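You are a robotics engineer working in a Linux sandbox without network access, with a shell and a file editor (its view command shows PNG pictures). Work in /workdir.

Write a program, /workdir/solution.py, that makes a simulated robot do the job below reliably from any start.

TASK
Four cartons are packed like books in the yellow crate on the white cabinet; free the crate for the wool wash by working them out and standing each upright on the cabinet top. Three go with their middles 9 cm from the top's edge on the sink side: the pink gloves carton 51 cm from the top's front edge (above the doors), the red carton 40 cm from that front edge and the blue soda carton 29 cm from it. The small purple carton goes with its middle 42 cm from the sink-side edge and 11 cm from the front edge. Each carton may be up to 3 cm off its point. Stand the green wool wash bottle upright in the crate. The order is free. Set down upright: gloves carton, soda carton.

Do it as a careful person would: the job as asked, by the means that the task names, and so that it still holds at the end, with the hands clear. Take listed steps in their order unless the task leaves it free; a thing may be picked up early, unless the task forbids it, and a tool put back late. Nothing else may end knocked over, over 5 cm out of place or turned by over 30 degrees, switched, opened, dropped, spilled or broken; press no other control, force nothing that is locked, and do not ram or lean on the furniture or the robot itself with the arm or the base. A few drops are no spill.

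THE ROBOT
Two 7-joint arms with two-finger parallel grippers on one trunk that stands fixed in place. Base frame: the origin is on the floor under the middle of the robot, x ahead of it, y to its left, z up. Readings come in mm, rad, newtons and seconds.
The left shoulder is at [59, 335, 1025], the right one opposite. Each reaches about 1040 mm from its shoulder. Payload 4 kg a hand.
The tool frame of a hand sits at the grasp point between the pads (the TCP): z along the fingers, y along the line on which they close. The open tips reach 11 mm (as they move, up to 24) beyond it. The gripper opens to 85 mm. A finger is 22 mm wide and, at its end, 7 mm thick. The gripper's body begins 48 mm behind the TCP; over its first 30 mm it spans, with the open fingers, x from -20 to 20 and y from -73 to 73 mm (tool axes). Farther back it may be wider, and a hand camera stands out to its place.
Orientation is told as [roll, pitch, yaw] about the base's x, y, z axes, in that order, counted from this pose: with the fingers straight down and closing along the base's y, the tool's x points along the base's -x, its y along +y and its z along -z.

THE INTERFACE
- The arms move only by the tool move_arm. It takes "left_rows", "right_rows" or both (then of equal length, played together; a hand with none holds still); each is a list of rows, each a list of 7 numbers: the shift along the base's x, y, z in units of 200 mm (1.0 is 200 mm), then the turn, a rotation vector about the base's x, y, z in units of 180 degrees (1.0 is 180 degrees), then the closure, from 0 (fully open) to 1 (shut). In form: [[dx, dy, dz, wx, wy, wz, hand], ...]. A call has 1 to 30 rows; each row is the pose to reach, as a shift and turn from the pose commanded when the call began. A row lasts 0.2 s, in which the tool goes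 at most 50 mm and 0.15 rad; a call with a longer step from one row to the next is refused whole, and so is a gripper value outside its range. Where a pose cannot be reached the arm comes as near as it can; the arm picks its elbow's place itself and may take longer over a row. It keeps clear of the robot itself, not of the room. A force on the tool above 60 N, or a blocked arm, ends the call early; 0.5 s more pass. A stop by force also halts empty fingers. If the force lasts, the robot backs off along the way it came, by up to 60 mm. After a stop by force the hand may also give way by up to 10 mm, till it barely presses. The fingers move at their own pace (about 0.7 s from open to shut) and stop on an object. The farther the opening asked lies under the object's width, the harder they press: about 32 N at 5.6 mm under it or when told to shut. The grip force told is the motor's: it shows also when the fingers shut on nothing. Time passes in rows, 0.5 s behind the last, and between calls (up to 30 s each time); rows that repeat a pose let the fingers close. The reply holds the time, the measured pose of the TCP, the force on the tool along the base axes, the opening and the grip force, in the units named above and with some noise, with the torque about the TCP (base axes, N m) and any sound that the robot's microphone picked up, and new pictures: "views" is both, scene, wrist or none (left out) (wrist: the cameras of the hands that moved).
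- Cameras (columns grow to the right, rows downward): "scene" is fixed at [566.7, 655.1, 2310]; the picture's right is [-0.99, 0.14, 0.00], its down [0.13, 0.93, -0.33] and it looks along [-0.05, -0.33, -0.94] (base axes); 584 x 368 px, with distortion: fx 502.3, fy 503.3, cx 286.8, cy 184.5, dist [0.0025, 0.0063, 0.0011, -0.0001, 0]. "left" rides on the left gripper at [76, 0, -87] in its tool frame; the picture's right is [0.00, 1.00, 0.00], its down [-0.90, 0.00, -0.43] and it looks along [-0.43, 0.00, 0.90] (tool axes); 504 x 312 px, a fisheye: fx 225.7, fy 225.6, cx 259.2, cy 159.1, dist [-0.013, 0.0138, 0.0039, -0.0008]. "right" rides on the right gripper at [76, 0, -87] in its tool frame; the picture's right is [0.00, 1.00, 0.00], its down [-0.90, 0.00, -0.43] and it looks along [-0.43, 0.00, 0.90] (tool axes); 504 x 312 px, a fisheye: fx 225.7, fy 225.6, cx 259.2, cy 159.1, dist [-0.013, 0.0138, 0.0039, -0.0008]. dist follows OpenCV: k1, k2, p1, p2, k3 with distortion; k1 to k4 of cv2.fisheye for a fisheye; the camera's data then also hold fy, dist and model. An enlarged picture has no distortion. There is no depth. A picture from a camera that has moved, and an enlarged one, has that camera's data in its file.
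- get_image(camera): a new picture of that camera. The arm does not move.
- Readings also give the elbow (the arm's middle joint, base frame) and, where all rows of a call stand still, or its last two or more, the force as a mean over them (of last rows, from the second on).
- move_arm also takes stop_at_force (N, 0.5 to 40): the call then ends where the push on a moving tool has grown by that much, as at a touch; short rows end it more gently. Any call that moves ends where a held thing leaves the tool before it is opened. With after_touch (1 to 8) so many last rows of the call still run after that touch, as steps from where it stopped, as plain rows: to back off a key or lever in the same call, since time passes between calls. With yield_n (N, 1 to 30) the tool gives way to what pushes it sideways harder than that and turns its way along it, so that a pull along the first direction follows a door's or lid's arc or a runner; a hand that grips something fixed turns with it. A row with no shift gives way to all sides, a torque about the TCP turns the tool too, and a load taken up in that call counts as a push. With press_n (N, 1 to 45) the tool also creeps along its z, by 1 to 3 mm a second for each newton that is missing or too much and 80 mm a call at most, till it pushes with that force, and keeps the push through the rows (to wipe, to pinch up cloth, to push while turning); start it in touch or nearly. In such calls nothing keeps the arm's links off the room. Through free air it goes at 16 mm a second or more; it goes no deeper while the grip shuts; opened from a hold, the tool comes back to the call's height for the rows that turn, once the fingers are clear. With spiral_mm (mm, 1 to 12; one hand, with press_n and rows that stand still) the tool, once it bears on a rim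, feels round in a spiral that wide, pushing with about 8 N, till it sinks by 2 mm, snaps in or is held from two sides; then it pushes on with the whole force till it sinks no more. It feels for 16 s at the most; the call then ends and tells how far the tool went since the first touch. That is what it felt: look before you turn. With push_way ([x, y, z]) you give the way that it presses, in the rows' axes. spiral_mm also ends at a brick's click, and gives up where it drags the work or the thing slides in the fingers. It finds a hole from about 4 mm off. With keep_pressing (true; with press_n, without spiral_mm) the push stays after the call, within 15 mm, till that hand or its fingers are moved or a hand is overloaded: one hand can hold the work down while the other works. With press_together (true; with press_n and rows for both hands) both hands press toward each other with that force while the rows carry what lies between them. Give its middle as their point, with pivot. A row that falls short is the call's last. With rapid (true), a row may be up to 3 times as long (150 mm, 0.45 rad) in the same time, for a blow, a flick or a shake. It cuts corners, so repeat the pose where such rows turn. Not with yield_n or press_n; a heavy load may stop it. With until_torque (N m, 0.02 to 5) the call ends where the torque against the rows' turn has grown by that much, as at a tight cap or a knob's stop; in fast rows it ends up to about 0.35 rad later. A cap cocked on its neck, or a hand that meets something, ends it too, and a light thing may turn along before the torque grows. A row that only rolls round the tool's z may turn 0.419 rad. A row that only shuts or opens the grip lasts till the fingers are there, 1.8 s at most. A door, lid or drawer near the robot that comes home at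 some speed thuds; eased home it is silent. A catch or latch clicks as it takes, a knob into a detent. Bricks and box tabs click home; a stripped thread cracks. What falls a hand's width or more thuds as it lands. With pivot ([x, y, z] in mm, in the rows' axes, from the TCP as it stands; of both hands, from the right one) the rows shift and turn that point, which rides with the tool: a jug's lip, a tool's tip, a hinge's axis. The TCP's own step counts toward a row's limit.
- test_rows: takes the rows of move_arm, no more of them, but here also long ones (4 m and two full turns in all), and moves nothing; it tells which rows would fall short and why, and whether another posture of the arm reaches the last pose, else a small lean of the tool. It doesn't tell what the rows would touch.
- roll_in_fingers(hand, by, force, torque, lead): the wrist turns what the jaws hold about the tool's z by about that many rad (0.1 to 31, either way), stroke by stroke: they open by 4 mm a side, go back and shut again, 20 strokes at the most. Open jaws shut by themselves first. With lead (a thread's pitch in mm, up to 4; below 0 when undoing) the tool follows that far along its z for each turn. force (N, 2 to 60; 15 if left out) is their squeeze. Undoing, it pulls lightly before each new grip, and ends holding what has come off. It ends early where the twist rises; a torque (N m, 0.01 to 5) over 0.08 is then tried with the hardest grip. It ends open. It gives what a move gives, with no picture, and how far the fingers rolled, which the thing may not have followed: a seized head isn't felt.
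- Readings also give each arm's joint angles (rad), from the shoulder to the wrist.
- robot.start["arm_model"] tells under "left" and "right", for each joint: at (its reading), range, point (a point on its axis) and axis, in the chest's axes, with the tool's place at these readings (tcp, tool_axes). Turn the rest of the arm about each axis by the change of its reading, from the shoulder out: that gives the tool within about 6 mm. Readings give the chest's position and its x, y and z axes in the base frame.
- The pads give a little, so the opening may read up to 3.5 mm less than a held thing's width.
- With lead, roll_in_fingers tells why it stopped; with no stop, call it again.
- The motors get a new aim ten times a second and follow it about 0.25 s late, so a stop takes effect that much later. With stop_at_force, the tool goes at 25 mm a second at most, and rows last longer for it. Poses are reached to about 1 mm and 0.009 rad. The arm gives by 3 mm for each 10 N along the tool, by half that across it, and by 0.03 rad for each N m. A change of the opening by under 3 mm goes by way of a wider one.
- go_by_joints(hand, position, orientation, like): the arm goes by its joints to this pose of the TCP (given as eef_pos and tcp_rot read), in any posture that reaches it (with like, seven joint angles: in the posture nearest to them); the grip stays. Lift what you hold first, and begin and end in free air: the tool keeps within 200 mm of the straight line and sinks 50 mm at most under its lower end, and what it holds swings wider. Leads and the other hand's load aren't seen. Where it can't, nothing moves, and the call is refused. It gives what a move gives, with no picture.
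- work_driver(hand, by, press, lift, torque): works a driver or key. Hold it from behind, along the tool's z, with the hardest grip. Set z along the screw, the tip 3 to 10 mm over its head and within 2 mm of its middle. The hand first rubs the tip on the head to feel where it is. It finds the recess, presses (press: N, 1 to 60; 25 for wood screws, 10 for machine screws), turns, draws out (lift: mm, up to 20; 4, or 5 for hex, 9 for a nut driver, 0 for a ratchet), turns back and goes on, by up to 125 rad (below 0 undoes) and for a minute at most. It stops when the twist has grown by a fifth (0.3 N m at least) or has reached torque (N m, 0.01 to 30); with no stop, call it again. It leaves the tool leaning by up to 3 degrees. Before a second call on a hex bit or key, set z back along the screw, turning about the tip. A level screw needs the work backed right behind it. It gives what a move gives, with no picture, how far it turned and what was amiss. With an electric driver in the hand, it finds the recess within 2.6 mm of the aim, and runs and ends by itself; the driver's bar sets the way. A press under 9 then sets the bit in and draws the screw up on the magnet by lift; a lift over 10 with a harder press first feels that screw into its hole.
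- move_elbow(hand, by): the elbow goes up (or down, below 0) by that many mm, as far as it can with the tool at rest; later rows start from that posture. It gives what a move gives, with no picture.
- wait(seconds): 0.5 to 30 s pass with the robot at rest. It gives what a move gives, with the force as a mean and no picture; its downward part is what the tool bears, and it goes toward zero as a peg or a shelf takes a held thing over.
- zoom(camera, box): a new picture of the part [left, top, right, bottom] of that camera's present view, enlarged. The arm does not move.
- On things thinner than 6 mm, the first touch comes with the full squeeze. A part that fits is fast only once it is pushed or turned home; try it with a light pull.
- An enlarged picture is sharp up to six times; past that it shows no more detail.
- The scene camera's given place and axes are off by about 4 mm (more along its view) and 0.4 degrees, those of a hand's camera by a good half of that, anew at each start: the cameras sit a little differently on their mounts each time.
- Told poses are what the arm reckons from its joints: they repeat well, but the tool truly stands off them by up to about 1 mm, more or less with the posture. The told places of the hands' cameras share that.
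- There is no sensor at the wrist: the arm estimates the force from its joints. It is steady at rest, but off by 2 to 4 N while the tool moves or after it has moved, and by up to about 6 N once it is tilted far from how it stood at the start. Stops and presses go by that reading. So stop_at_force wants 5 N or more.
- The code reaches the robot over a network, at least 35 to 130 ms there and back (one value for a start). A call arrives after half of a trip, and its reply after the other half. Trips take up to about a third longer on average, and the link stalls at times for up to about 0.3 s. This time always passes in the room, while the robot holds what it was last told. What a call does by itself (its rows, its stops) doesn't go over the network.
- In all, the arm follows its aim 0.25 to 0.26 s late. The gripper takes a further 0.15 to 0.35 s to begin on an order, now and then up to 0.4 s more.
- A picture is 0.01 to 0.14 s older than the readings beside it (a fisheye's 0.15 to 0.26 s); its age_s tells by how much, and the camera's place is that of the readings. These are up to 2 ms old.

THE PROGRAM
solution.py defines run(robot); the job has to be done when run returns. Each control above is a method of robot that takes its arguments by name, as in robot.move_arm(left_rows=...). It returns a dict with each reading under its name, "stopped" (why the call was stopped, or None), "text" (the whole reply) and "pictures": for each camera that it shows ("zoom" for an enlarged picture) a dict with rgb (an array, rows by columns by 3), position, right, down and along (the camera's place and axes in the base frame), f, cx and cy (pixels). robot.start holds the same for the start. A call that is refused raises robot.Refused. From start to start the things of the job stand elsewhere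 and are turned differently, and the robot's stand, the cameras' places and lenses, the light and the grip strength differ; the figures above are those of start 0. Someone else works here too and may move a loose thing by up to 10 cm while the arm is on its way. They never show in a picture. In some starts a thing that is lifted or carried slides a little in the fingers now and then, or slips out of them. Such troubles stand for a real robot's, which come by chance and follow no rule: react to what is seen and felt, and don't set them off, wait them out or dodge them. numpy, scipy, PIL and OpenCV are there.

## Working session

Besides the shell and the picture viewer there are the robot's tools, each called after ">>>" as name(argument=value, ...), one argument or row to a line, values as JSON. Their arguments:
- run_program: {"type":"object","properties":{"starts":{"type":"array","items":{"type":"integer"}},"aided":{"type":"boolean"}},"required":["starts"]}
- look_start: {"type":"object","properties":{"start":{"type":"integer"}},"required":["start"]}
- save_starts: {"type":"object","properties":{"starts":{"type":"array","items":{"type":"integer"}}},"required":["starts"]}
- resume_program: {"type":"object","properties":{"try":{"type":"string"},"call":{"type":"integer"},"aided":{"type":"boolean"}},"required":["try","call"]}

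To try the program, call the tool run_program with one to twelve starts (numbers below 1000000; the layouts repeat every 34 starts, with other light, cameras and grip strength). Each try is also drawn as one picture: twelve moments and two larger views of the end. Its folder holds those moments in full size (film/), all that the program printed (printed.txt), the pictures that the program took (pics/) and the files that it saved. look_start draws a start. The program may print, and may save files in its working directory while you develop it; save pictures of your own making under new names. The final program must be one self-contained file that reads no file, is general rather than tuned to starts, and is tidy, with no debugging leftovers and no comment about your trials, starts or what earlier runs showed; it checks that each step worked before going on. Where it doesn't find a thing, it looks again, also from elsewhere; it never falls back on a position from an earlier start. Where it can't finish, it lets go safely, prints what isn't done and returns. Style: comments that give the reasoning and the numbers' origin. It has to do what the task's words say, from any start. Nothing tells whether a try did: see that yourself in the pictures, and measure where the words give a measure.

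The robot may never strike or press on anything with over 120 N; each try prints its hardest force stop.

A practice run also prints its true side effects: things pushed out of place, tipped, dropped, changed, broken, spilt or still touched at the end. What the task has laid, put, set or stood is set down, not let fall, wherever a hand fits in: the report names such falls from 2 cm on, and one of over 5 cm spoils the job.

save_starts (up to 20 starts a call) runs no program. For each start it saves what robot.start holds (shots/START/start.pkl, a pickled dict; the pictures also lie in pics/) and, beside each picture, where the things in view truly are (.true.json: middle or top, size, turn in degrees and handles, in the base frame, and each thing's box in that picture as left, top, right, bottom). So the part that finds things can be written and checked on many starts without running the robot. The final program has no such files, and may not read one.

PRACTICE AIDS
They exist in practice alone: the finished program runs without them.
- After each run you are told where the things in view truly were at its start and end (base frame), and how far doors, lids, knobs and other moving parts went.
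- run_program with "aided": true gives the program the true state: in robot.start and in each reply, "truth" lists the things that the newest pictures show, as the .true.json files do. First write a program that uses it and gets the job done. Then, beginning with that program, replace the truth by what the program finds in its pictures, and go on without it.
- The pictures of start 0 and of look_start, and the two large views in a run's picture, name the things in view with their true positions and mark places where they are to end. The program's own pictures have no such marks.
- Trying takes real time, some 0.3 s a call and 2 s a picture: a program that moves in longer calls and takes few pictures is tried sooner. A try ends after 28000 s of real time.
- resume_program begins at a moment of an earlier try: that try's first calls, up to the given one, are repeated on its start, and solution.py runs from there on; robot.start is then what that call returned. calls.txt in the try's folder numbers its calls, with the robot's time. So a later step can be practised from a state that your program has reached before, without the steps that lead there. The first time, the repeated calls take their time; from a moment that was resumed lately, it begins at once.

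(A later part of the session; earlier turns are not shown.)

```bash
cd /workdir && ls && wc -l src/*.py && cat build.sh && cat src/a_model.py src/b_vision.py
```

```text
an6.py
an_bird.py
an_col.py
an_fitshape.py
an_shape.py
build.sh
data.py
dev.py
exp
geo.py
kin0.py
lay.py
lib.py
log.txt
mont.py
pics
rep.py
runs
shots
show.sh
solution.py
src
start0
summ.py
t_close.py
t_dbg.py
t_dbg2.py
t_dbg3.py
t_fake.py
t_fix.py
t_fix2.py
t_flip.py
t_groups.py
t_hand.py
t_hand2.py
t_hand3.py
t_hand4.py
t_jumps.py
t_notice.py
t_notice2.py
t_ov.py
t_plan.py
t_post.py
t_route.py
t_slides.py
t_survey.py
t_top.py
t_top2.py
t_top3.py
trouble.sh
v
viz.py
  218 src/a_model.py
  256 src/b_vision.py
  179 src/c_plan.py
  305 src/d_world.py
  124 src/e_arm.py
   93 src/f_eyes.py
   95 src/g_grip.py
  279 src/h_job.py
 1549 total
#!/bin/bash
# build.sh [dev]: concatenates src into solution.py
cd /workdir; cat src/*.py > solution.py; [ "$1" = dev ] && cat dev.py >> solution.py; python3 -m py_compile solution.py && wc -l solution.py; rm -rf __pycache__
"""Empties the yellow crate onto the cabinet top and stands the wool wash in it.

The things are found by fitting their shapes to their colours in the pictures.
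Grasps and paths are then searched in that model of the room, and each step is
checked by the finger gap, the force and a new picture. Lengths are in mm and
in the base frame, angles in degrees unless rad is written.
"""
import copy
import itertools
from collections import Counter, namedtuple
from functools import partial

import cv2
import numpy as np
from scipy.sparse.csgraph import dijkstra
from scipy.spatial.transform import Rotation

# ------------------------------------------------------------------ the room
# Sizes of the furniture and of the things were measured in the cameras'
# pictures. Where each of them stands is found anew in every run.

TOP = 870.0                   # height of the cabinet top
TOP_SIZE = (600.0, 800.0)     # front edge to back, sink side to far side
DOOR_EDGE = (-19, 0, -22)     # the doors' upper outer edge, from the top's front edge
FLOOR = 4.0                   # thickness of the crate's floor
RIM = 90.0                    # height of the crate

# The task's points: mm from the front edge, mm from the sink-side edge.
GOALS = {"pink": (510, 90), "red": (400, 90), "blue": (290, 90), "purple": (110, 420)}
GOAL_TOLERANCE = 30.0

# Ranges of hue (degrees) and saturation after white balance. The least
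# saturation is about half the paint's, so that outlines fall on mid-edge.
COLOURS = {
    "pink": ((315, 349), (0.17, 0.52)),
    "red": ((347, 372), (0.48, 1.0)),
    "blue": ((203, 236), (0.35, 1.0)),
    "purple": ((252, 300), (0.27, 1.0)),
    "green": ((82, 145), (0.17, 1.0)),
    "lemon": ((50, 72), (0.22, 0.62)),
    "yellow": ((36, 62), (0.62, 1.0)),
}

UP = np.array([0.0, 0.0, 1.0])


class Stuck(Exception):
    """A step cannot be done; the message says why."""


def about_z(degrees):
    """Rotation matrix, or matrices, about the vertical."""
    return Rotation.from_rotvec(np.radians(degrees)[..., None] * UP).as_matrix()


def wrap(degrees, period=360.0):
    """The equivalent angle nearest to zero."""
    return (degrees + period / 2) % period - period / 2


def slab(length, width, low, high, radius=0.0, x=0.0, y=0.0):
    """An upright box with rounded side edges: middle, half sizes, radius."""
    return (np.array([x, y, (low + high) / 2]),
            np.array([length, width, high - low]) / 2, radius)


def disc(diameter, low, high, x=0.0, y=0.0):
    return slab(diameter, diameter, low, high, diameter / 2, x, y)


def block(x0, x1, y0, y1, low, high):
    return slab(x1 - x0, y1 - y0, low, high, 0.0, (x0 + x1) / 2, (y0 + y1) / 2)


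def slab_distance(points, slabs):
    """Signed distance from points to the nearest of the slabs."""
    least = np.inf
    for middle, half, radius in slabs:
        x, y, z = np.moveaxis(np.abs(points - middle) - half + [radius, radius, 0], -1, 0)
        side = (np.hypot(np.maximum(x, 0), np.maximum(y, 0))
                + np.minimum(np.maximum(x, y), 0) - radius)
        least = np.minimum(least, np.hypot(np.maximum(side, 0), np.maximum(z, 0))
                           + np.minimum(np.maximum(side, z), 0))
    return least


class Balls:
    """A shape made of balls."""

    def __init__(self, middles, radii):
        self.middles, self.radii = middles, np.broadcast_to(radii, len(middles))

    def distance(self, points, within):
        least = within
        for middle, radius in zip(self.middles, self.radii):
            least = np.minimum(least, np.linalg.norm(points - middle, axis=-1) - radius)
        return least


class Thing:
    """A rigid shape made of slabs. Its frame sits in the middle of its foot, x along its length."""

    def __init__(self, name, slabs, colours=(), outline=None, carton=False, weight=0.0):
        self.name, self.slabs = name, slabs
        self.weight = weight                 # in newtons
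        self.colours = colours               # of its body, then of its label and cap
        self.outline = outline or slabs      # the shape as a camera sees it
        self.carton = carton                 # a carton's end toward +x is a white panel of text
        self.low = np.min([middle - half for middle, half, _ in slabs], axis=0)
        self.high = np.max([middle + half for middle, half, _ in slabs], axis=0)
        self.size = self.high - self.low
        self.place, self.turn = None, np.eye(3)
        self.skins = {}

    def at(self, place, turn):
        """The same thing in another pose."""
        other = copy.copy(self)
        other.place, other.turn = np.asarray(place, float), turn
        return other

    @property
    def middle(self):
        return self.place + self.turn[:, 2] * self.high[2] / 2

    @property
    def top(self):
        return self.place + self.turn[:, 2] * self.high[2]

    @property
    def yaw(self):
        return np.degrees(np.arctan2(self.turn[1, 0], self.turn[0, 0]))

    @property
    def lean(self):
        return np.degrees(np.arccos(np.clip(self.turn[2, 2], -1, 1)))

    def distance(self, points, within=150.0):
        """Signed distance to the surface; only roughly beyond `within`, to save work."""
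        local = (points - self.place) @ self.turn
        x, y, z = np.moveaxis(np.maximum(self.low - local, local - self.high), -1, 0)
        result = np.maximum(np.maximum(x, y), z)
        near = result < within
        if near.any():
            result[near] = slab_distance(local[near], self.slabs)
        return result

    def skin(self, step):
        """Points on the outline about `step` apart, and their normals scaled by their area."""
        if step not in self.skins:
            count = np.maximum(np.round(self.size / step).astype(int), 2)
            cell = self.size / count
            cells = np.moveaxis(np.indices(count + 2), 0, -1)
            inside = slab_distance(self.low + (cells - 0.5) * cell, self.outline) < 0
            points, areas = [], []
            for axis, way in enumerate(np.eye(3)):
                faces = np.argwhere(np.diff(inside, axis=axis))
                points.append(self.low + (faces - 0.5 + way / 2) * cell)
                areas.append(np.full(len(faces), cell.prod() / cell[axis]))
            points, areas = np.vstack(points), np.concatenate(areas)
            normals = np.stack([slab_distance(points + way, self.outline)
                                - slab_distance(points - way, self.outline)
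                                for way in np.eye(3)], axis=-1)
            normals /= np.linalg.norm(normals, axis=1, keepdims=True) + 1e-9
            points -= slab_distance(points, self.outline)[:, None] * normals
            # A staircase of cell faces has |nx| + |ny| + |nz| times the true area.
            areas /= np.maximum(np.abs(normals).sum(axis=1), 1)
            keep = normals[:, 0] < (0.9 if self.carton else 2)
            self.skins[step] = points[keep], (normals * areas[:, None])[keep]
        return self.skins[step]

    def balls(self, step):
        """Balls about `step` apart that cover the outline."""
        return Balls(self.skin(step)[0] @ self.turn.T + self.place, 0.6 * step)


def catalogue():
    """The loose things on the cabinet, by the names used in this program."""
    def carton(name, colour, length, width, height, weight):
        return Thing(name, [slab(length, width, 0, height)], [colour], carton=True, weight=weight)

    crate_walls = [slab(200, 260, 0, FLOOR),
                   slab(4, 260, 0, RIM, x=-98), slab(4, 260, 0, RIM, x=98),
                   slab(200, 4, 0, RIM, y=-128), slab(200, 4, 0, RIM, y=128)]
    # The jug's handle stands out of the outline that is fitted, and it may be on either side.
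    jug_outline = [slab(178, 108, 0, 260, 45), slab(148, 84, 0, 300, 42), slab(108, 68, 0, 322, 34),
                   disc(58, 0, 340), disc(46, 0, 368)]
    jug = jug_outline + [slab(186, 114, 0, 250, 45), slab(160, 50, 0, 306, 25), slab(120, 50, 0, 326, 25)]
    return {
        "ammonia": Thing("ammonia bottle", [disc(86, 0, 255), disc(68, 0, 278), disc(48, 0, 295),
                                            disc(34, 0, 321)], ["lemon", "purple"]),
        "jug": Thing("bleach jug", jug, ["yellow", "red", "blue", "lemon"], outline=jug_outline),
        "crate": Thing("crate", crate_walls, ["yellow"], outline=[slab(200, 260, 0, RIM, 10)]),
        # The wool wash's frame is on the axis of its cap, which has a wider collar.
        "bottle": Thing("wool wash bottle", [slab(112, 72, 0, 185, 30), slab(92, 60, 0, 205, 30),
                                             slab(74, 52, 0, 220, 26), slab(60, 50, 0, 234, 25),
                                             disc(48, 0, 250), disc(34, 0, 281)], ["green"], weight=10.5),
        "pink": carton("pink gloves carton", "pink", 100, 40, 180, 2.5),
        "blue": carton("blue soda carton", "blue", 110, 55, 170, 10.0),
        "purple": carton("purple carton", "purple", 90, 40, 140, 2.0),
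        "red": carton("red carton", "red", 120, 40, 150, 3.0),
    }


def fixtures():
    """What is built in round the cabinet, from the top's front corner on the sink side."""
    return [Thing(name, slabs) for name, slabs in {
        "cabinet and sink": [block(-30, 630, -470, 800, -200, 0)],
        "wall": [block(625, 900, -700, 1200, -200, 1000)],
        "gas pipe": [disc(24, 0, 430, 606, 235), block(600, 630, 215, 255, 229, 245),
                     block(550, 630, -330, 250, 395, 455)],
        "switch": [block(608, 630, 450, 570, 190, 290)],
        "wall box": [block(458, 630, 100, 365, 483, 630)],
        "shelf": [block(380, 630, -500, 900, 730, 1000)],
        "tap": [block(430, 630, -290, -90, 100, 240)],
        "partition": [block(-90, 630, -610, -455, -200, 250)],
    }.items()]


# -------------------------------------------------------------------- seeing

def ramp(values, zero, one):
    """0 at `zero`, 1 at `one`, straight between them and level beyond."""
    return np.clip((values - zero) / (one - zero), 0, 1)


def filled(mask):
    """The mask with its holes filled."""
    mask = mask.astype(np.uint8)
    rims = cv2.findContours(mask, cv2.RETR_EXTERNAL, cv2.CHAIN_APPROX_SIMPLE)[0]
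    return cv2.drawContours(mask, rims, -1, 1, cv2.FILLED) > 0


class View:
    """One picture with its camera."""

    def __init__(self, picture):
        self.picture = picture
        self.eye = np.array(picture["position"], float)
        self.axes = np.array([picture[key] for key in ("right", "down", "along")], float).T
        rgb = picture["rgb"].astype(np.float32) / 255
        # Wall, top and sink are grey, so the greyish pixels show the colour cast.
        high, low = rgb.max(axis=2), rgb.min(axis=2)
        grey = rgb[(high > 0.27) & (high < 0.98) & (high - low < 0.22 * high)]
        if len(grey):
            rgb /= np.median(grey / grey.mean(axis=1, keepdims=True), axis=0)
        self.hue, self.saturation, self.value = cv2.split(cv2.cvtColor(rgb, cv2.COLOR_RGB2HSV))
        self.masks = {
            colour: (((self.hue - first) % 360 <= last - first) & (self.saturation >= least)
                     & (self.saturation <= most) & (self.value > 0.12))
            for colour, ((first, last), (least, most)) in COLOURS.items()}
        # Closing takes in the seams of mixed colour between one thing and the next.
        self.coloured = filled(cv2.morphologyEx(self.mask(COLOURS).astype(np.uint8), cv2.MORPH_CLOSE,
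                                                np.ones((5, 5), np.uint8)))
        self.hidden = np.zeros_like(self.coloured)     # where an arm or a shelf is in the way

    def mask(self, colours):
        return np.any([self.masks[colour] for colour in colours], axis=0)

    def tints(self):
        """The shares of red, green and blue in each pixel, which shadows hardly change."""
        rgb = self.picture["rgb"].astype(np.float32) + 10
        return cv2.GaussianBlur(rgb / rgb.sum(axis=2, keepdims=True), (0, 0), 1.5)

    def pixels(self, seen):
        """Columns and rows of points given in the camera's axes, by OpenCV's lens models."""
        p = self.picture
        x, y, z = np.moveaxis(seen, -1, 0)
        off_axis = np.hypot(x, y) + 1e-6
        k = [float(value) for value in p.get("dist", np.zeros(5))]
        if p.get("model") == "fisheye":
            r = np.arctan2(off_axis, z)
            terms = k[:4]
        else:
            r = np.minimum(off_axis / np.maximum(z, 1e-3), 2.0)
            terms = [k[0], k[1], k[4]]
        scale = r * (1 + sum(term * (r * r) ** (i + 1) for i, term in enumerate(terms))) / off_axis
        return ((float(p["cx"]) + float(p["f"]) * scale * x).astype(np.float32),
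                (float(p["cy"]) + float(p.get("fy", p["f"])) * scale * y).astype(np.float32))

    def covered(self, balls):
        """The pixels in which any of the balls shows, with a margin for the lens's stretching."""
        canvas = np.zeros(self.value.shape, np.uint8)
        seen = (balls.middles - self.eye) @ self.axes
        sizes = 1.25 * self.picture["f"] * balls.radii / np.linalg.norm(seen, axis=1) + 2
        for column, row, size in np.column_stack([*self.pixels(seen), sizes])[seen[:, 2] > balls.radii]:
            cv2.circle(canvas, (int(column), int(row)), int(size), 1, cv2.FILLED)
        return canvas > 0

    def hide(self, shapes):
        for balls in shapes:
            self.hidden |= self.covered(balls)


Fit = namedtuple("Fit", "score thing")


def best_pose(agreement, thing, freedoms, rounds):
    """Pattern search for the pose of a thing that agrees best with the pictures.

    Each freedom is a shift (mm) and a turn about the thing's middle (rad): the first stride.
    """
    pattern = np.array(list(itertools.product((0, -1, 1), repeat=len(freedoms))))
    pattern = pattern[np.abs(pattern).sum(axis=1) <= 2] @ np.array(freedoms, float)
    for _ in range(rounds):
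        turns = Rotation.from_rotvec(pattern[:, 3:]).as_matrix() @ thing.turn
        places = thing.middle + pattern[:, :3] - turns[:, :, 2] * thing.high[2] / 2
        scores = agreement(places, turns)
        best = np.argmax(scores)
        thing = thing.at(places[best], turns[best])
        pattern *= 0.5 if best == 0 else 0.95
    return Fit(scores[best], thing)


# For a thing in some pose: the largest share of its silhouette that has its colour in any one view,
# the share of all clear votes that are against it, and the solid angle of its colour in all views.
Support = namedtuple("Support", "shown denied area")


class Evidence:
    """What some views say about where one thing is, given the other things already found."""

    def __init__(self, thing, views, others=(), unhidden=False):
        self.thing, self.views, self.maps = thing, views, {}
        for view in views:
            # +1 on the thing's colour, print included, and -1 on plain background. The black
            # gripper says nothing, and other things say little, as they may stand in front.
            votes = -ramp(view.value, 0.18, 0.32)
            votes[view.coloured] = -1.0 if unhidden else -0.12
            votes[view.mask(thing.colours)] = 0.3
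            votes[filled(view.mask(thing.colours[:1]))] = 1.0
            for other in others:
                shared = set(other.colours) & set(thing.colours)
                if shared:
                    votes[view.covered(other.balls(20)) & view.mask(shared)] = 0.0
            votes[view.hidden] = 0.0
            self.maps[view, 0] = votes.astype(np.float32)

    def votes(self, view, places, turns, step):
        """For each pose and surface point: the vote there and the solid angle it covers."""
        points, normals = (part.astype(np.float32) for part in self.thing.skin(step))
        eyes = np.einsum("nji,nj->ni", turns, view.eye - places).astype(np.float32)
        seen = (points - eyes[:, None]) @ (turns.transpose(0, 2, 1) @ view.axes).astype(np.float32)
        facing = np.maximum(eyes @ normals.T - (points * normals).sum(axis=1), 0)
        ranges = np.einsum("nij,nij->ni", seen, seen) ** 0.5
        # The map is blurred to the spacing of the points, or their sum would be bumpy.
        blur = max(round(0.9 * step * view.picture["f"] / ranges.mean()) / 2, 0.5)
        if (view, blur) not in self.maps:
            self.maps[view, blur] = cv2.GaussianBlur(self.maps[view, 0], (0, 0), blur)
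        votes = cv2.remap(self.maps[view, blur], *view.pixels(seen), cv2.INTER_LINEAR)
        return votes, facing / np.maximum(ranges, 70) ** 3     # nothing comes nearer to a lens

    def agreement(self, places, turns, step):
        """The votes summed over the thing's silhouettes, for each of the poses."""
        total = np.zeros(len(places))
        for view, first in itertools.product(self.views, range(0, len(places), 1000)):
            part = slice(first, first + 1000)
            votes, angles = self.votes(view, places[part], turns[part], step)
            # Something unknown may hide the thing altogether, so one view's "no" is limited.
            total[part] += np.maximum((votes * angles).sum(axis=1), -0.4 * angles.sum(axis=1))
        return total

    def support(self, thing):
        """How well the views bear out a thing in this pose."""
        sums = []
        for view in self.views:
            votes, angles = self.votes(view, thing.place[None], thing.turn[None], 5)
            sums.append([angles[votes > 0.5].sum(), angles[votes < -0.7].sum(), angles.sum() + 1e-9])
        yes, no, whole = np.transpose(sums)
        # A little of the whole counts as "yes", so that a mere sliver in view doesn't decide.
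        return Support((yes / whole).max(), no.sum() / (yes + no + 0.05 * whole).sum(), yes.sum())

    def refine(self, thing, shift, turn, step, rounds=16):
        """The best fit near a pose for a thing that rests on the top, with the first strides given."""
        freedoms = [[shift, 0, 0, 0, 0, 0], [0, shift, 0, 0, 0, 0], [0, 0, 0, 0, 0, np.radians(turn)]]
        return best_pose(partial(self.agreement, step=step), thing, freedoms, rounds)

    def search(self, spots, turns, others=()):
        """The best fit near the given middles and orientations that leaves room for the others."""
        thing = self.thing
        middles, turns = np.repeat(spots, len(turns), axis=0), np.tile(turns, (len(spots), 1, 1))
        places = middles - turns[:, :, 2] * thing.high[2] / 2
        scores = self.agreement(places, turns, 30)
        core = middles[:, None] + turns[:, None, :, 0] * np.array([[-0.3], [0], [0.3]]) * thing.size[0]
        for other in others:
            scores[other.distance(core).min(axis=1) < 3] = -np.inf
        fits = []
        for _ in range(4):
            best = np.argmax(scores)
            fits.append(self.refine(thing.at(places[best], turns[best]), 10, 12, step=12, rounds=10))
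            alike = np.abs(turns[:, :, 0] @ turns[best, :, 0]) > 0.8
            scores[alike & (np.linalg.norm(middles - middles[best], axis=1) < 45)] = -np.inf
        return self.refine(max(fits, key=lambda fit: fit.score).thing, 3, 4, step=6).thing


class Imprint:
    """The look of a held carton's top, print and all, by which the hand's later pictures follow it."""

    def __init__(self, thing, view):
        points, normals = thing.skin(2.5)
        sight = (view.eye - thing.place) @ thing.turn - points
        facing = (sight * normals).sum(axis=1) / np.linalg.norm(sight, axis=1) / np.linalg.norm(normals, axis=1)
        self.points = points[(facing > 0.15) & (points[:, 2] > thing.high[2] - 50)]
        pose = thing.place[None], thing.turn[None]
        own = cv2.erode(filled(view.mask(thing.colours)).astype(np.float32), np.ones((3, 3)))
        self.points = self.points[self.sample(own, view, *pose)[0] > 0.5]
        if len(self.points) < 30:
            raise Stuck(f"the {thing.name} is not seen between the fingers")
        self.looks = self.sample(view.tints(), view, *pose)[0]

    def sample(self, image, view, places, turns):
        points = self.points @ turns.transpose(0, 2, 1) + places[:, None]
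        return cv2.remap(image, *view.pixels((points - view.eye) @ view.axes), cv2.INTER_LINEAR)

    def find(self, thing, across, view):
        """The carton's pose in this view. It may have sunk between the pads and swung about them."""
        tints, along = view.tints(), np.cross(across, UP)

        def agreement(places, turns):
            change = self.sample(tints, view, places, turns) - self.looks
            change -= np.median(change, axis=1, keepdims=True)          # the light's colour may differ
            return -np.minimum(np.abs(change).sum(axis=2), 0.15).mean(axis=1)     # fingers hide some

        freedoms = [[0, 0, 3, 0, 0, 0], [*2 * along, 0, 0, 0], [*across, 0, 0, 0],
                    [*-0.01 * thing.high[2] * along, *0.02 * across]]
        fits = [best_pose(agreement, thing.at(thing.place - sunk * UP, thing.turn), freedoms, 20)
                for sunk in range(0, 41, 8)]
        return max(fits, key=lambda fit: fit.score).thing


def grid(xs, ys, z):
    return np.array([(x, y, z) for x in xs for y in ys], float)


def edge_map(view, points, axis, inward):
    """On a level grid of points: how much the picture brightens inward across an edge, and how much
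    it changes in any way. Each is 1 for a clear edge that has plain grey on its inner side."""
    where = view.pixels((points - view.eye) @ view.axes)
    plain = ramp(view.saturation, 0.35, 0.25) * ramp(view.value, 0.2, 0.3) * ~view.hidden
    plain = np.roll(cv2.remap(plain, *where, cv2.INTER_LINEAR), -4 * inward, axis)
    looks = cv2.remap(np.dstack([np.log(view.value + 0.1), view.saturation]), *where, cv2.INTER_LINEAR,
                      borderMode=cv2.BORDER_REPLICATE)
    looks = cv2.GaussianBlur(looks, (0, 0), sigmaX=(3, 0.7)[axis], sigmaY=(0.7, 3)[axis])
    rise = inward * np.gradient(looks, axis=axis) / 0.06
    return plain * np.tanh([rise[..., 0], np.hypot(rise[..., 0], 2 * rise[..., 1])])


def find_top(views, crate):
    """The top's front corner on the sink side, its yaw, and how much of each of those edges shows.

    All views are mapped onto the top's plane. There its rectangle, which holds the crate, is laid
    where the pictures turn darker outward along its front, sink-side and far edges. The doors' upper
    edge is asked for as well, or it might be taken for the front edge.
    """
    cell = 2.0
    depth, width = (int(side / cell) for side in TOP_SIZE)
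    offsets = np.moveaxis(np.indices((2 * depth, 2 * width)), 0, -1) * cell - TOP_SIZE
    plane = np.dstack([offsets + crate.place[:2], np.full(offsets.shape[:2], TOP)])
    edges = sum(np.array([edge_map(view, plane, 0, 1)[0], edge_map(view, plane + DOOR_EDGE, 0, 1)[1],
                          edge_map(view, plane, 1, 1)[0], edge_map(view, plane, 1, -1)[0]])
                for view in views)
    best = (-np.inf,)
    for yaw in np.arange(-10, 10.1, 0.25):
        warp = cv2.getRotationMatrix2D((width, depth), -yaw, 1.0)
        turned = np.array([cv2.warpAffine(edge, warp, edge.shape[::-1]) for edge in edges])
        across, back = turned[:2, :depth].cumsum(axis=2), turned[2:].cumsum(axis=1)
        front, doors = across[..., width:] - across[..., :width]
        sink, far = back[:, depth:] - back[:, :depth]
        score = front + 0.7 * doors + sink[:, :width] + 0.5 * far[:, width:]
        corner = np.unravel_index(np.argmax(score), score.shape)
        if score[corner] > best[0]:
            best = score[corner], offsets[corner], yaw, min(front[corner] / width, sink[corner] / depth)
    _, offset, yaw, shown = best
    turn = about_z(yaw)
    return np.append(crate.place[:2], TOP) + turn @ np.append(offset, 0), turn, shown
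```

```bash
cd /workdir && cat src/f_eyes.py src/h_job.py
```

```text
# ------------------------------------------------- keeping the model up to date

class Missing(Stuck):
    """A thing is not seen where it should be."""


def convincing(evidence, thing):
    """Whether enough of a fitted thing shows its colour, and little of it plain background."""
    support = evidence.support(thing)
    return support.shown > 0.2 and support.denied < 0.35


class Eyes:
    """Takes pictures and enters what they show into the world."""

    def __init__(self, robot, arms, world):
        self.robot, self.arms, self.world, self.things = robot, arms, world, world.things

    def look(self, *cameras):
        views = [View(self.robot.get_image(camera=camera)["pictures"][camera]) for camera in cameras]
        for camera, view in zip(cameras, views):
            view.hide([arm.body() for arm in self.arms if arm.side != camera] + self.world.overhead())
        return views

    def search(self, key, views, spots):
        """Looks for a thing standing on any of the spots. Returns whether it was found."""
        thing, others = self.things[key], self.world.others(key)
        evidence = Evidence(thing, views, others)
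        turns = about_z(np.arange(0.0, 360 if thing.carton else 180, 30))
        fit = evidence.search(spots + thing.high[2] / 2 * UP, turns, others)
        found = convincing(evidence, fit)
        if found:
            self.things[key] = fit
        return found

    def find_room(self, views):
        """Finds the big things, then the top round the crate, then the wool wash on the top."""
        within_reach = grid(np.arange(300, 1000, 30), np.arange(-450, 800, 30), TOP)
        if not all(self.search(key, views, within_reach) for key in ("ammonia", "jug", "crate")):
            return False
        corner, turn, edges_shown = find_top(views, self.things["crate"])
        if edges_shown < 0.6:
            return False
        self.world.set_top(corner, turn)
        for view in views:
            view.hide(self.world.overhead())
        return self.search("bottle", views, self.world.all_spots())

    def find_packed(self, keys, views):
        """Finds these cartons anywhere in the crate. Returns whether all were; else nothing changes."""
        crate, before = self.things["crate"], dict(self.things)
        inside = crate.place + grid(np.arange(-60, 61, 15), np.arange(-110, 111, 10), FLOOR) @ crate.turn.T
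        self.things.update({key: catalogue()[key] for key in keys})
        found = all(self.search(key, views, inside) for key in keys)
        if not found:
            self.things.update(before)
        return found

    def locate(self, key, views):
        """Measures a thing from close by; if it isn't there, searches as far as it may have been moved."""
        for attempt in range(2):
            thing = self.things[key]
            evidence = Evidence(thing, views, self.world.others(key), unhidden=thing.carton)
            fit = evidence.refine(thing, 6, 6, step=4, rounds=22).thing
            if convincing(evidence, fit):
                self.things[key] = fit
                return
            if attempt or not self.search(key, views, self.world.spots_round(thing.place, 150, 15)):
                raise Missing(f"the {thing.name} is not seen standing near its last place")

    def notice_moves(self, views, busy=None):
        """Follows the free-standing things that are clearly no longer where they were.

        White labels look like background too, so a new place only counts if it explains more colour.
        """
        packed = self.world.packed()
        for key in [key for key in self.things if key != busy and key not in packed]:
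            thing = self.things[key]
            evidence = Evidence(thing, views, self.world.others(key))
            old = evidence.support(thing)
            if old.denied < 0.2 or not self.search(key, views, self.world.spots_round(thing.place, 120, 20)):
                continue
            fit = self.things[key]
            if evidence.support(fit).area < 1.25 * old.area or np.linalg.norm(fit.place - thing.place) < 25:
                self.things[key] = thing
            elif key == "crate":
                turn = about_z(wrap(fit.yaw - thing.yaw, 180))
                for inner in set(packed) - {busy}:
                    carton = self.things[inner]
                    self.things[inner] = carton.at(fit.place + turn @ (carton.place - thing.place),
                                                   turn @ carton.turn)


# ------------------------------------------------------------------- the job

# Pairs of poses above everything on the cabinet, from which the hands' cameras survey it.
VIEWPOINTS = np.array([[[400, 330, 1260, -20, 35], [400, -240, 1260, 15, 35]],
                       [[430, 330, 1340, -25, 68], [430, -240, 1300, 25, 68]],
                       [[400, 520, 1340, -35, 60], [420, -40, 1330, 5, 60]],
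                       [[420, 120, 1330, -5, 60], [400, -440, 1310, 35, 60]]], float)
READY = [500, 40, 1300, -25, 45]     # where the left arm begins each piece of work
# Joint angles, the same for both arms: drawn back, and ready; each with the elbow up.
# Rows let the elbow wander, and joints 1 and 3 would wind up to their ends without a fresh start.
DRAWN_BACK = [0.2, -0.3, 0, 1.6, -0.2, 1.3, 0.3]
READY_POSTURE = [0.85, 0.05, 0, 1.3, 0.2, 1.05, -0.3]

# The opening asked lies this far under a thing's width. 4.6 mm gives about 15 N, which the three
# light cartons bear uncrushed; the soda and the bottle weigh 1 kg each and get the full grip.
SQUEEZE = {"pink": 4.6, "red": 4.6, "purple": 4.6, "blue": 8.0, "bottle": 8.0}
MOST_TRIES = 6


class Job:
    def __init__(self, robot):
        readings = dict(robot.start)
        self.arms = {side: Arm(robot, readings, side) for side in ("left", "right")}
        self.world = World({side: arm.shoulder for side, arm in self.arms.items()})
        self.things = self.world.things
        self.eyes = Eyes(robot, self.arms.values(), self.world)
        self.tried = []        # the name and plan of each attempt so far

    # ---- moving the empty hands

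    def other(self, arm):
        return next(other for other in self.arms.values() if other is not arm)

    def travel(self, arm, pose):
        route = self.world.free_route(arm.side, arm.asked, arm.pose, pose, self.other(arm).body())
        if route is None:
            raise Stuck(f"no clear way for the {arm.side} arm")
        arm.go(route[1:])

    def swing(self, arm, pose, posture):
        """Goes to a high pose by the joints, after first rising clear of the things on a planned path."""
        if arm.pose[2] < 1250 or arm.pose[0] > READY[0] + 20:
            self.travel(arm, arm.own(READY))
        arm.swing_to(pose, posture)

    def park(self, arm):
        """Puts an arm beside the work and in front of it, its camera toward the cabinet."""
        middle = self.world.top.place[1] + 210       # between the row of cartons and the purple one
        aside = np.clip(410 + middle * np.sign(arm.shoulder[1]), 330, 560)
        pose = arm.own([330, aside, 1300, -25, 55])
        if not arm.is_at(pose):
            self.swing(arm, pose, DRAWN_BACK)

    def make_ready(self, arm):
        self.park(self.other(arm))
        self.swing(arm, arm.own(READY), READY_POSTURE)

    # ---- looking for things

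    def look_round(self):
        """Takes both hands from viewpoint to viewpoint, and yields all the views so far."""
        views = []
        for number, poses in enumerate(VIEWPOINTS):
            # The hand that goes further out moves first and makes room for the other.
            for arm, pose in sorted(zip(self.arms.values(), poses), key=lambda pair: -abs(pair[1][1])):
                arm.swing_to(pose, DRAWN_BACK)
            views += self.eyes.look("left", "right")
            if number:
                views += self.eyes.look("scene")
                yield views

    def look_into_crate(self, views):
        """The cartons hide each other from afar, so a hand looks at them from above."""
        crate = self.things["crate"]
        arm = self.arms["right" if crate.place[1] < 100 else "left"]
        self.make_ready(arm)
        for offset in ([-50, 0, 290], [-70, -60, 300], [-70, 60, 300]):
            self.travel(arm, np.append(crate.place + offset, [0, 35]))
            views = views + self.eyes.look(arm.side)
            if self.eyes.find_packed(self.world.packed(), views):
                return
        raise Stuck("the cartons were not all found in the crate")

    def survey(self):
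        for arm in self.arms.values():
            arm.unfold()
        for views in self.look_round():
            if self.eyes.find_room(views):
                return self.look_into_crate(views)
        raise Stuck("the cabinet top and the things on it were not all found")

    def find_again(self, key):
        """Searches the whole top for a thing that has gone from its place."""
        for arm in sorted(self.arms.values(), key=lambda arm: -arm.pose[0]):
            self.park(arm)
        for views in self.look_round():
            self.eyes.notice_moves(views, key)
            if self.eyes.search(key, views, self.world.all_spots()):
                return
        self.things[key] = catalogue()[key]
        raise Stuck(f"the {self.things[key].name} is not seen standing anywhere")

    # ---- moving one thing

    def choose(self, key, aim):
        """The best plan whose paths are clear and within the joints' ranges, and the way to its look pose."""
        def cost(plan):
            """A plan like one that has been tried before counts as worse."""
            return plan.cost + sum(3 * ramp(np.abs(plan.grasp - old.grasp)[3:].sum(), 15, 0)
                                   for name, old in self.tried if name == key and old.side == plan.side)

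        thing, arm = self.things[key], None
        for plan in sorted(self.world.plans(key, aim), key=cost)[:12]:
            if arm is not self.arms[plan.side]:
                arm = self.arms[plan.side]
                self.make_ready(arm)
            body = self.other(arm).body()
            carry = self.world.carry_route(key, arm.side, plan.grasp, plan.release, body)
            if carry is None:
                continue
            way_in = self.world.free_route(arm.side, open_width(thing), arm.pose,
                                           self.world.look_pose(key, arm.side, plan.grasp), body)
            if way_in is not None and arm.can_follow([*way_in[1:], plan.grasp, *carry, plan.release]):
                return plan, way_in[1:]
        raise Stuck(f"no clear way to move the {thing.name}")

    def unchanged(self, before):
        """Whether all things are so near their former poses that a plan for those still holds."""
        return all(np.linalg.norm(thing.place - before[key].place) < 12
                   and (not thing.carton or abs(wrap(thing.yaw - before[key].yaw, 180)) < 10)
                   for key, thing in self.things.items())

    def approach(self, key, aim):
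        """Brings an open hand to the stand-off, looking on the way. Returns the arm and its plan."""
        for _ in range(4):
            plan, way_in = self.choose(key, aim)
            arm, planned_for = self.arms[plan.side], dict(self.things)
            arm.asked = open_width(self.things[key])
            arm.go(way_in)
            views = self.eyes.look(arm.side)
            self.eyes.notice_moves(views + self.eyes.look(self.other(arm).side, "scene"), key)
            self.eyes.locate(key, views)
            if self.unchanged(planned_for):
                thing = self.things[key]
                arm.go([stand_off(thing, grasp_pose(thing, *plan.grasp[3:], plan.depth))], CARRY)
                self.eyes.locate(key, views + self.eyes.look(arm.side))
                if self.unchanged(planned_for):
                    return arm, plan
        raise Stuck(f"the {self.things[key].name} does not stay put")

    def grasp(self, arm, key, way, depth):
        """Goes in at this heading and tilt, feeling for anything in the way, and closes the fingers."""
        thing = self.things[key]
        pose = grasp_pose(thing, *way, depth)
        for force in (8, 12):      # the force reading drifts by some newtons, so one stop may be false
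            if not arm.follow([pose], FEELING + 1, stop_at_force=force):
                break
        if np.linalg.norm(arm.pose[:3] - pose[:3]) > 6:
            raise Stuck(f"the fingers met something on the way to the {thing.name}")
        arm.set_gap(grip_width(thing) - SQUEEZE[key])
        if not arm.holds(thing) or arm.read("finger_gap") > grip_width(thing) + 5:
            raise Stuck(f"the fingers did not close on the {thing.name} as expected")
        # The pads have centred the thing between them, and squared a carton.
        across = arm.axes[:, 1]
        turn = about_z(thing.yaw + wrap(arm.pose[3] - thing.yaw, 180)) if thing.carton else thing.turn
        self.things[key] = thing.at(thing.place + across * (across @ (arm.pose[:3] - thing.top)), turn)
        return Grip(arm, key, self.eyes)

    def loosen(self, grip, more):
        """Eases a carton that is held by its very top away from its neighbour, so that the fingers can
        go that much deeper, and opens them slimly. Returns whether that was possible."""
        arm, hold = grip.arm, grip.arm.pose
        shift = self.world.loosening(grip.key, arm.side, hold, more)
        if shift is None:
            return False
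        if shift.any():
            grip.carry([hold + 6 * RISE, hold + shift + 6 * RISE], CAREFUL / 2)
            grip.set_down()
        arm.set_gap(grip_width(grip.thing) + 5)
        return True

    def deliver(self, grip, aim):
        """Lifts the thing, carries it over the aim, makes sure that all is as planned, and lowers it."""
        other = self.other(grip.arm)
        route = grip.route_to(aim(), other.body())
        grip.lift(route)
        for _ in range(3):
            grip.carry(route, CARRY)
            grip.slide()
            planned_for = dict(self.things)
            self.eyes.notice_moves(self.eyes.look(other.side, "scene"), grip.key)
            if self.unchanged(planned_for):
                return grip.set_down()
            route = grip.route_to(aim(), other.body())
        raise Stuck(f"the place for the {grip.thing.name} does not stay clear")

    def let_go(self, arm, key):
        """Opens the fingers, draws the hand back and looks where the thing stands."""
        thing, pose = self.things[key], arm.pose
        # Between the cartons in the crate there is only room for a slim opening.
        arm.set_gap(grip_width(thing) + 5 if key in self.world.packed() else open_width(thing) - 6)
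        self.things[key] = thing.at(np.append(thing.place[:2], self.world.floor_at(thing.place)),
                                    about_z(thing.yaw))
        arm.go([stand_off(thing, pose)], CAREFUL)
        views = self.eyes.look(arm.side)
        arm.go([self.world.look_pose(key, arm.side, pose)], CARRY)
        self.eyes.locate(key, views + self.eyes.look(arm.side))

    def move(self, key, aim):
        """Takes a thing and stands it where `aim()` says. Whatever happens, the hand ends empty."""
        arm, plan = self.approach(key, aim())
        if key not in self.undone():     # the close look shows it in place after all
            return
        self.tried.append((key, plan))
        try:
            grip = self.grasp(arm, key, plan.grasp[3:], plan.depth)
            # A thing may slide some 15 mm in the fingers on its way; a grip should outlast that.
            depth = full_depth(grip.thing, plan.grasp[4])
            if plan.depth < 26 and self.loosen(grip, depth - plan.depth):
                grip = self.grasp(arm, key, arm.pose[3:], depth)
            try:
                self.deliver(grip, aim)
            except Stuck:
                grip.put_anywhere(self.other(arm).body())
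                raise
        finally:
            self.let_go(arm, key)

    # ---- the whole

    def undone(self):
        """The things that are not known to be in place. 8 mm are kept back for the measuring error."""
        def done(key):
            thing = self.things[key]
            if thing.place is None:
                return False
            return self.world.miss(key) < GOAL_TOLERANCE - 8 if thing.carton else self.world.in_crate(thing.place)
        return [key for key in ORDER if not done(key)]

    def stand_back(self):
        """Takes both hands clear and looks over the cabinet once more."""
        for arm in sorted(self.arms.values(), key=lambda arm: -arm.pose[0]):
            self.park(arm)
        self.eyes.notice_moves(self.eyes.look("left", "right", "scene"))

    def work(self):
        self.survey()
        tries = Counter()

        def open_steps():
            return [key for key in self.undone() if tries[key] < MOST_TRIES]

        while open_steps():
            key, row = open_steps()[0], [key for key in open_steps() if key in ORDER[:3]]
            aim = partial(self.world.goal, key)
            if tries["bottle"] < MOST_TRIES / 2 and self.world.bottle_in_the_way(row):
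                key, aim = "bottle", self.world.out_of_the_way
            tries[key] += 1
            try:
                self.move(key, aim)
            except Stuck as trouble:
                print(f"Trouble: {trouble}.")
                if isinstance(trouble, Missing):
                    self.find_again(key)
                if key in self.world.packed():
                    self.look_into_crate([])
            if not open_steps():
                self.stand_back()


def run(robot):
    job = Job(robot)
    try:
        job.work()
    except (Stuck, robot.Refused) as trouble:
        print(f"Stopped: {trouble}.")
    left = [job.things[key].name for key in job.undone()]
    print(f"Not done: {', '.join(left)}." if left else
          "Done: the cartons stand at their points and the wool wash in the crate.")
```

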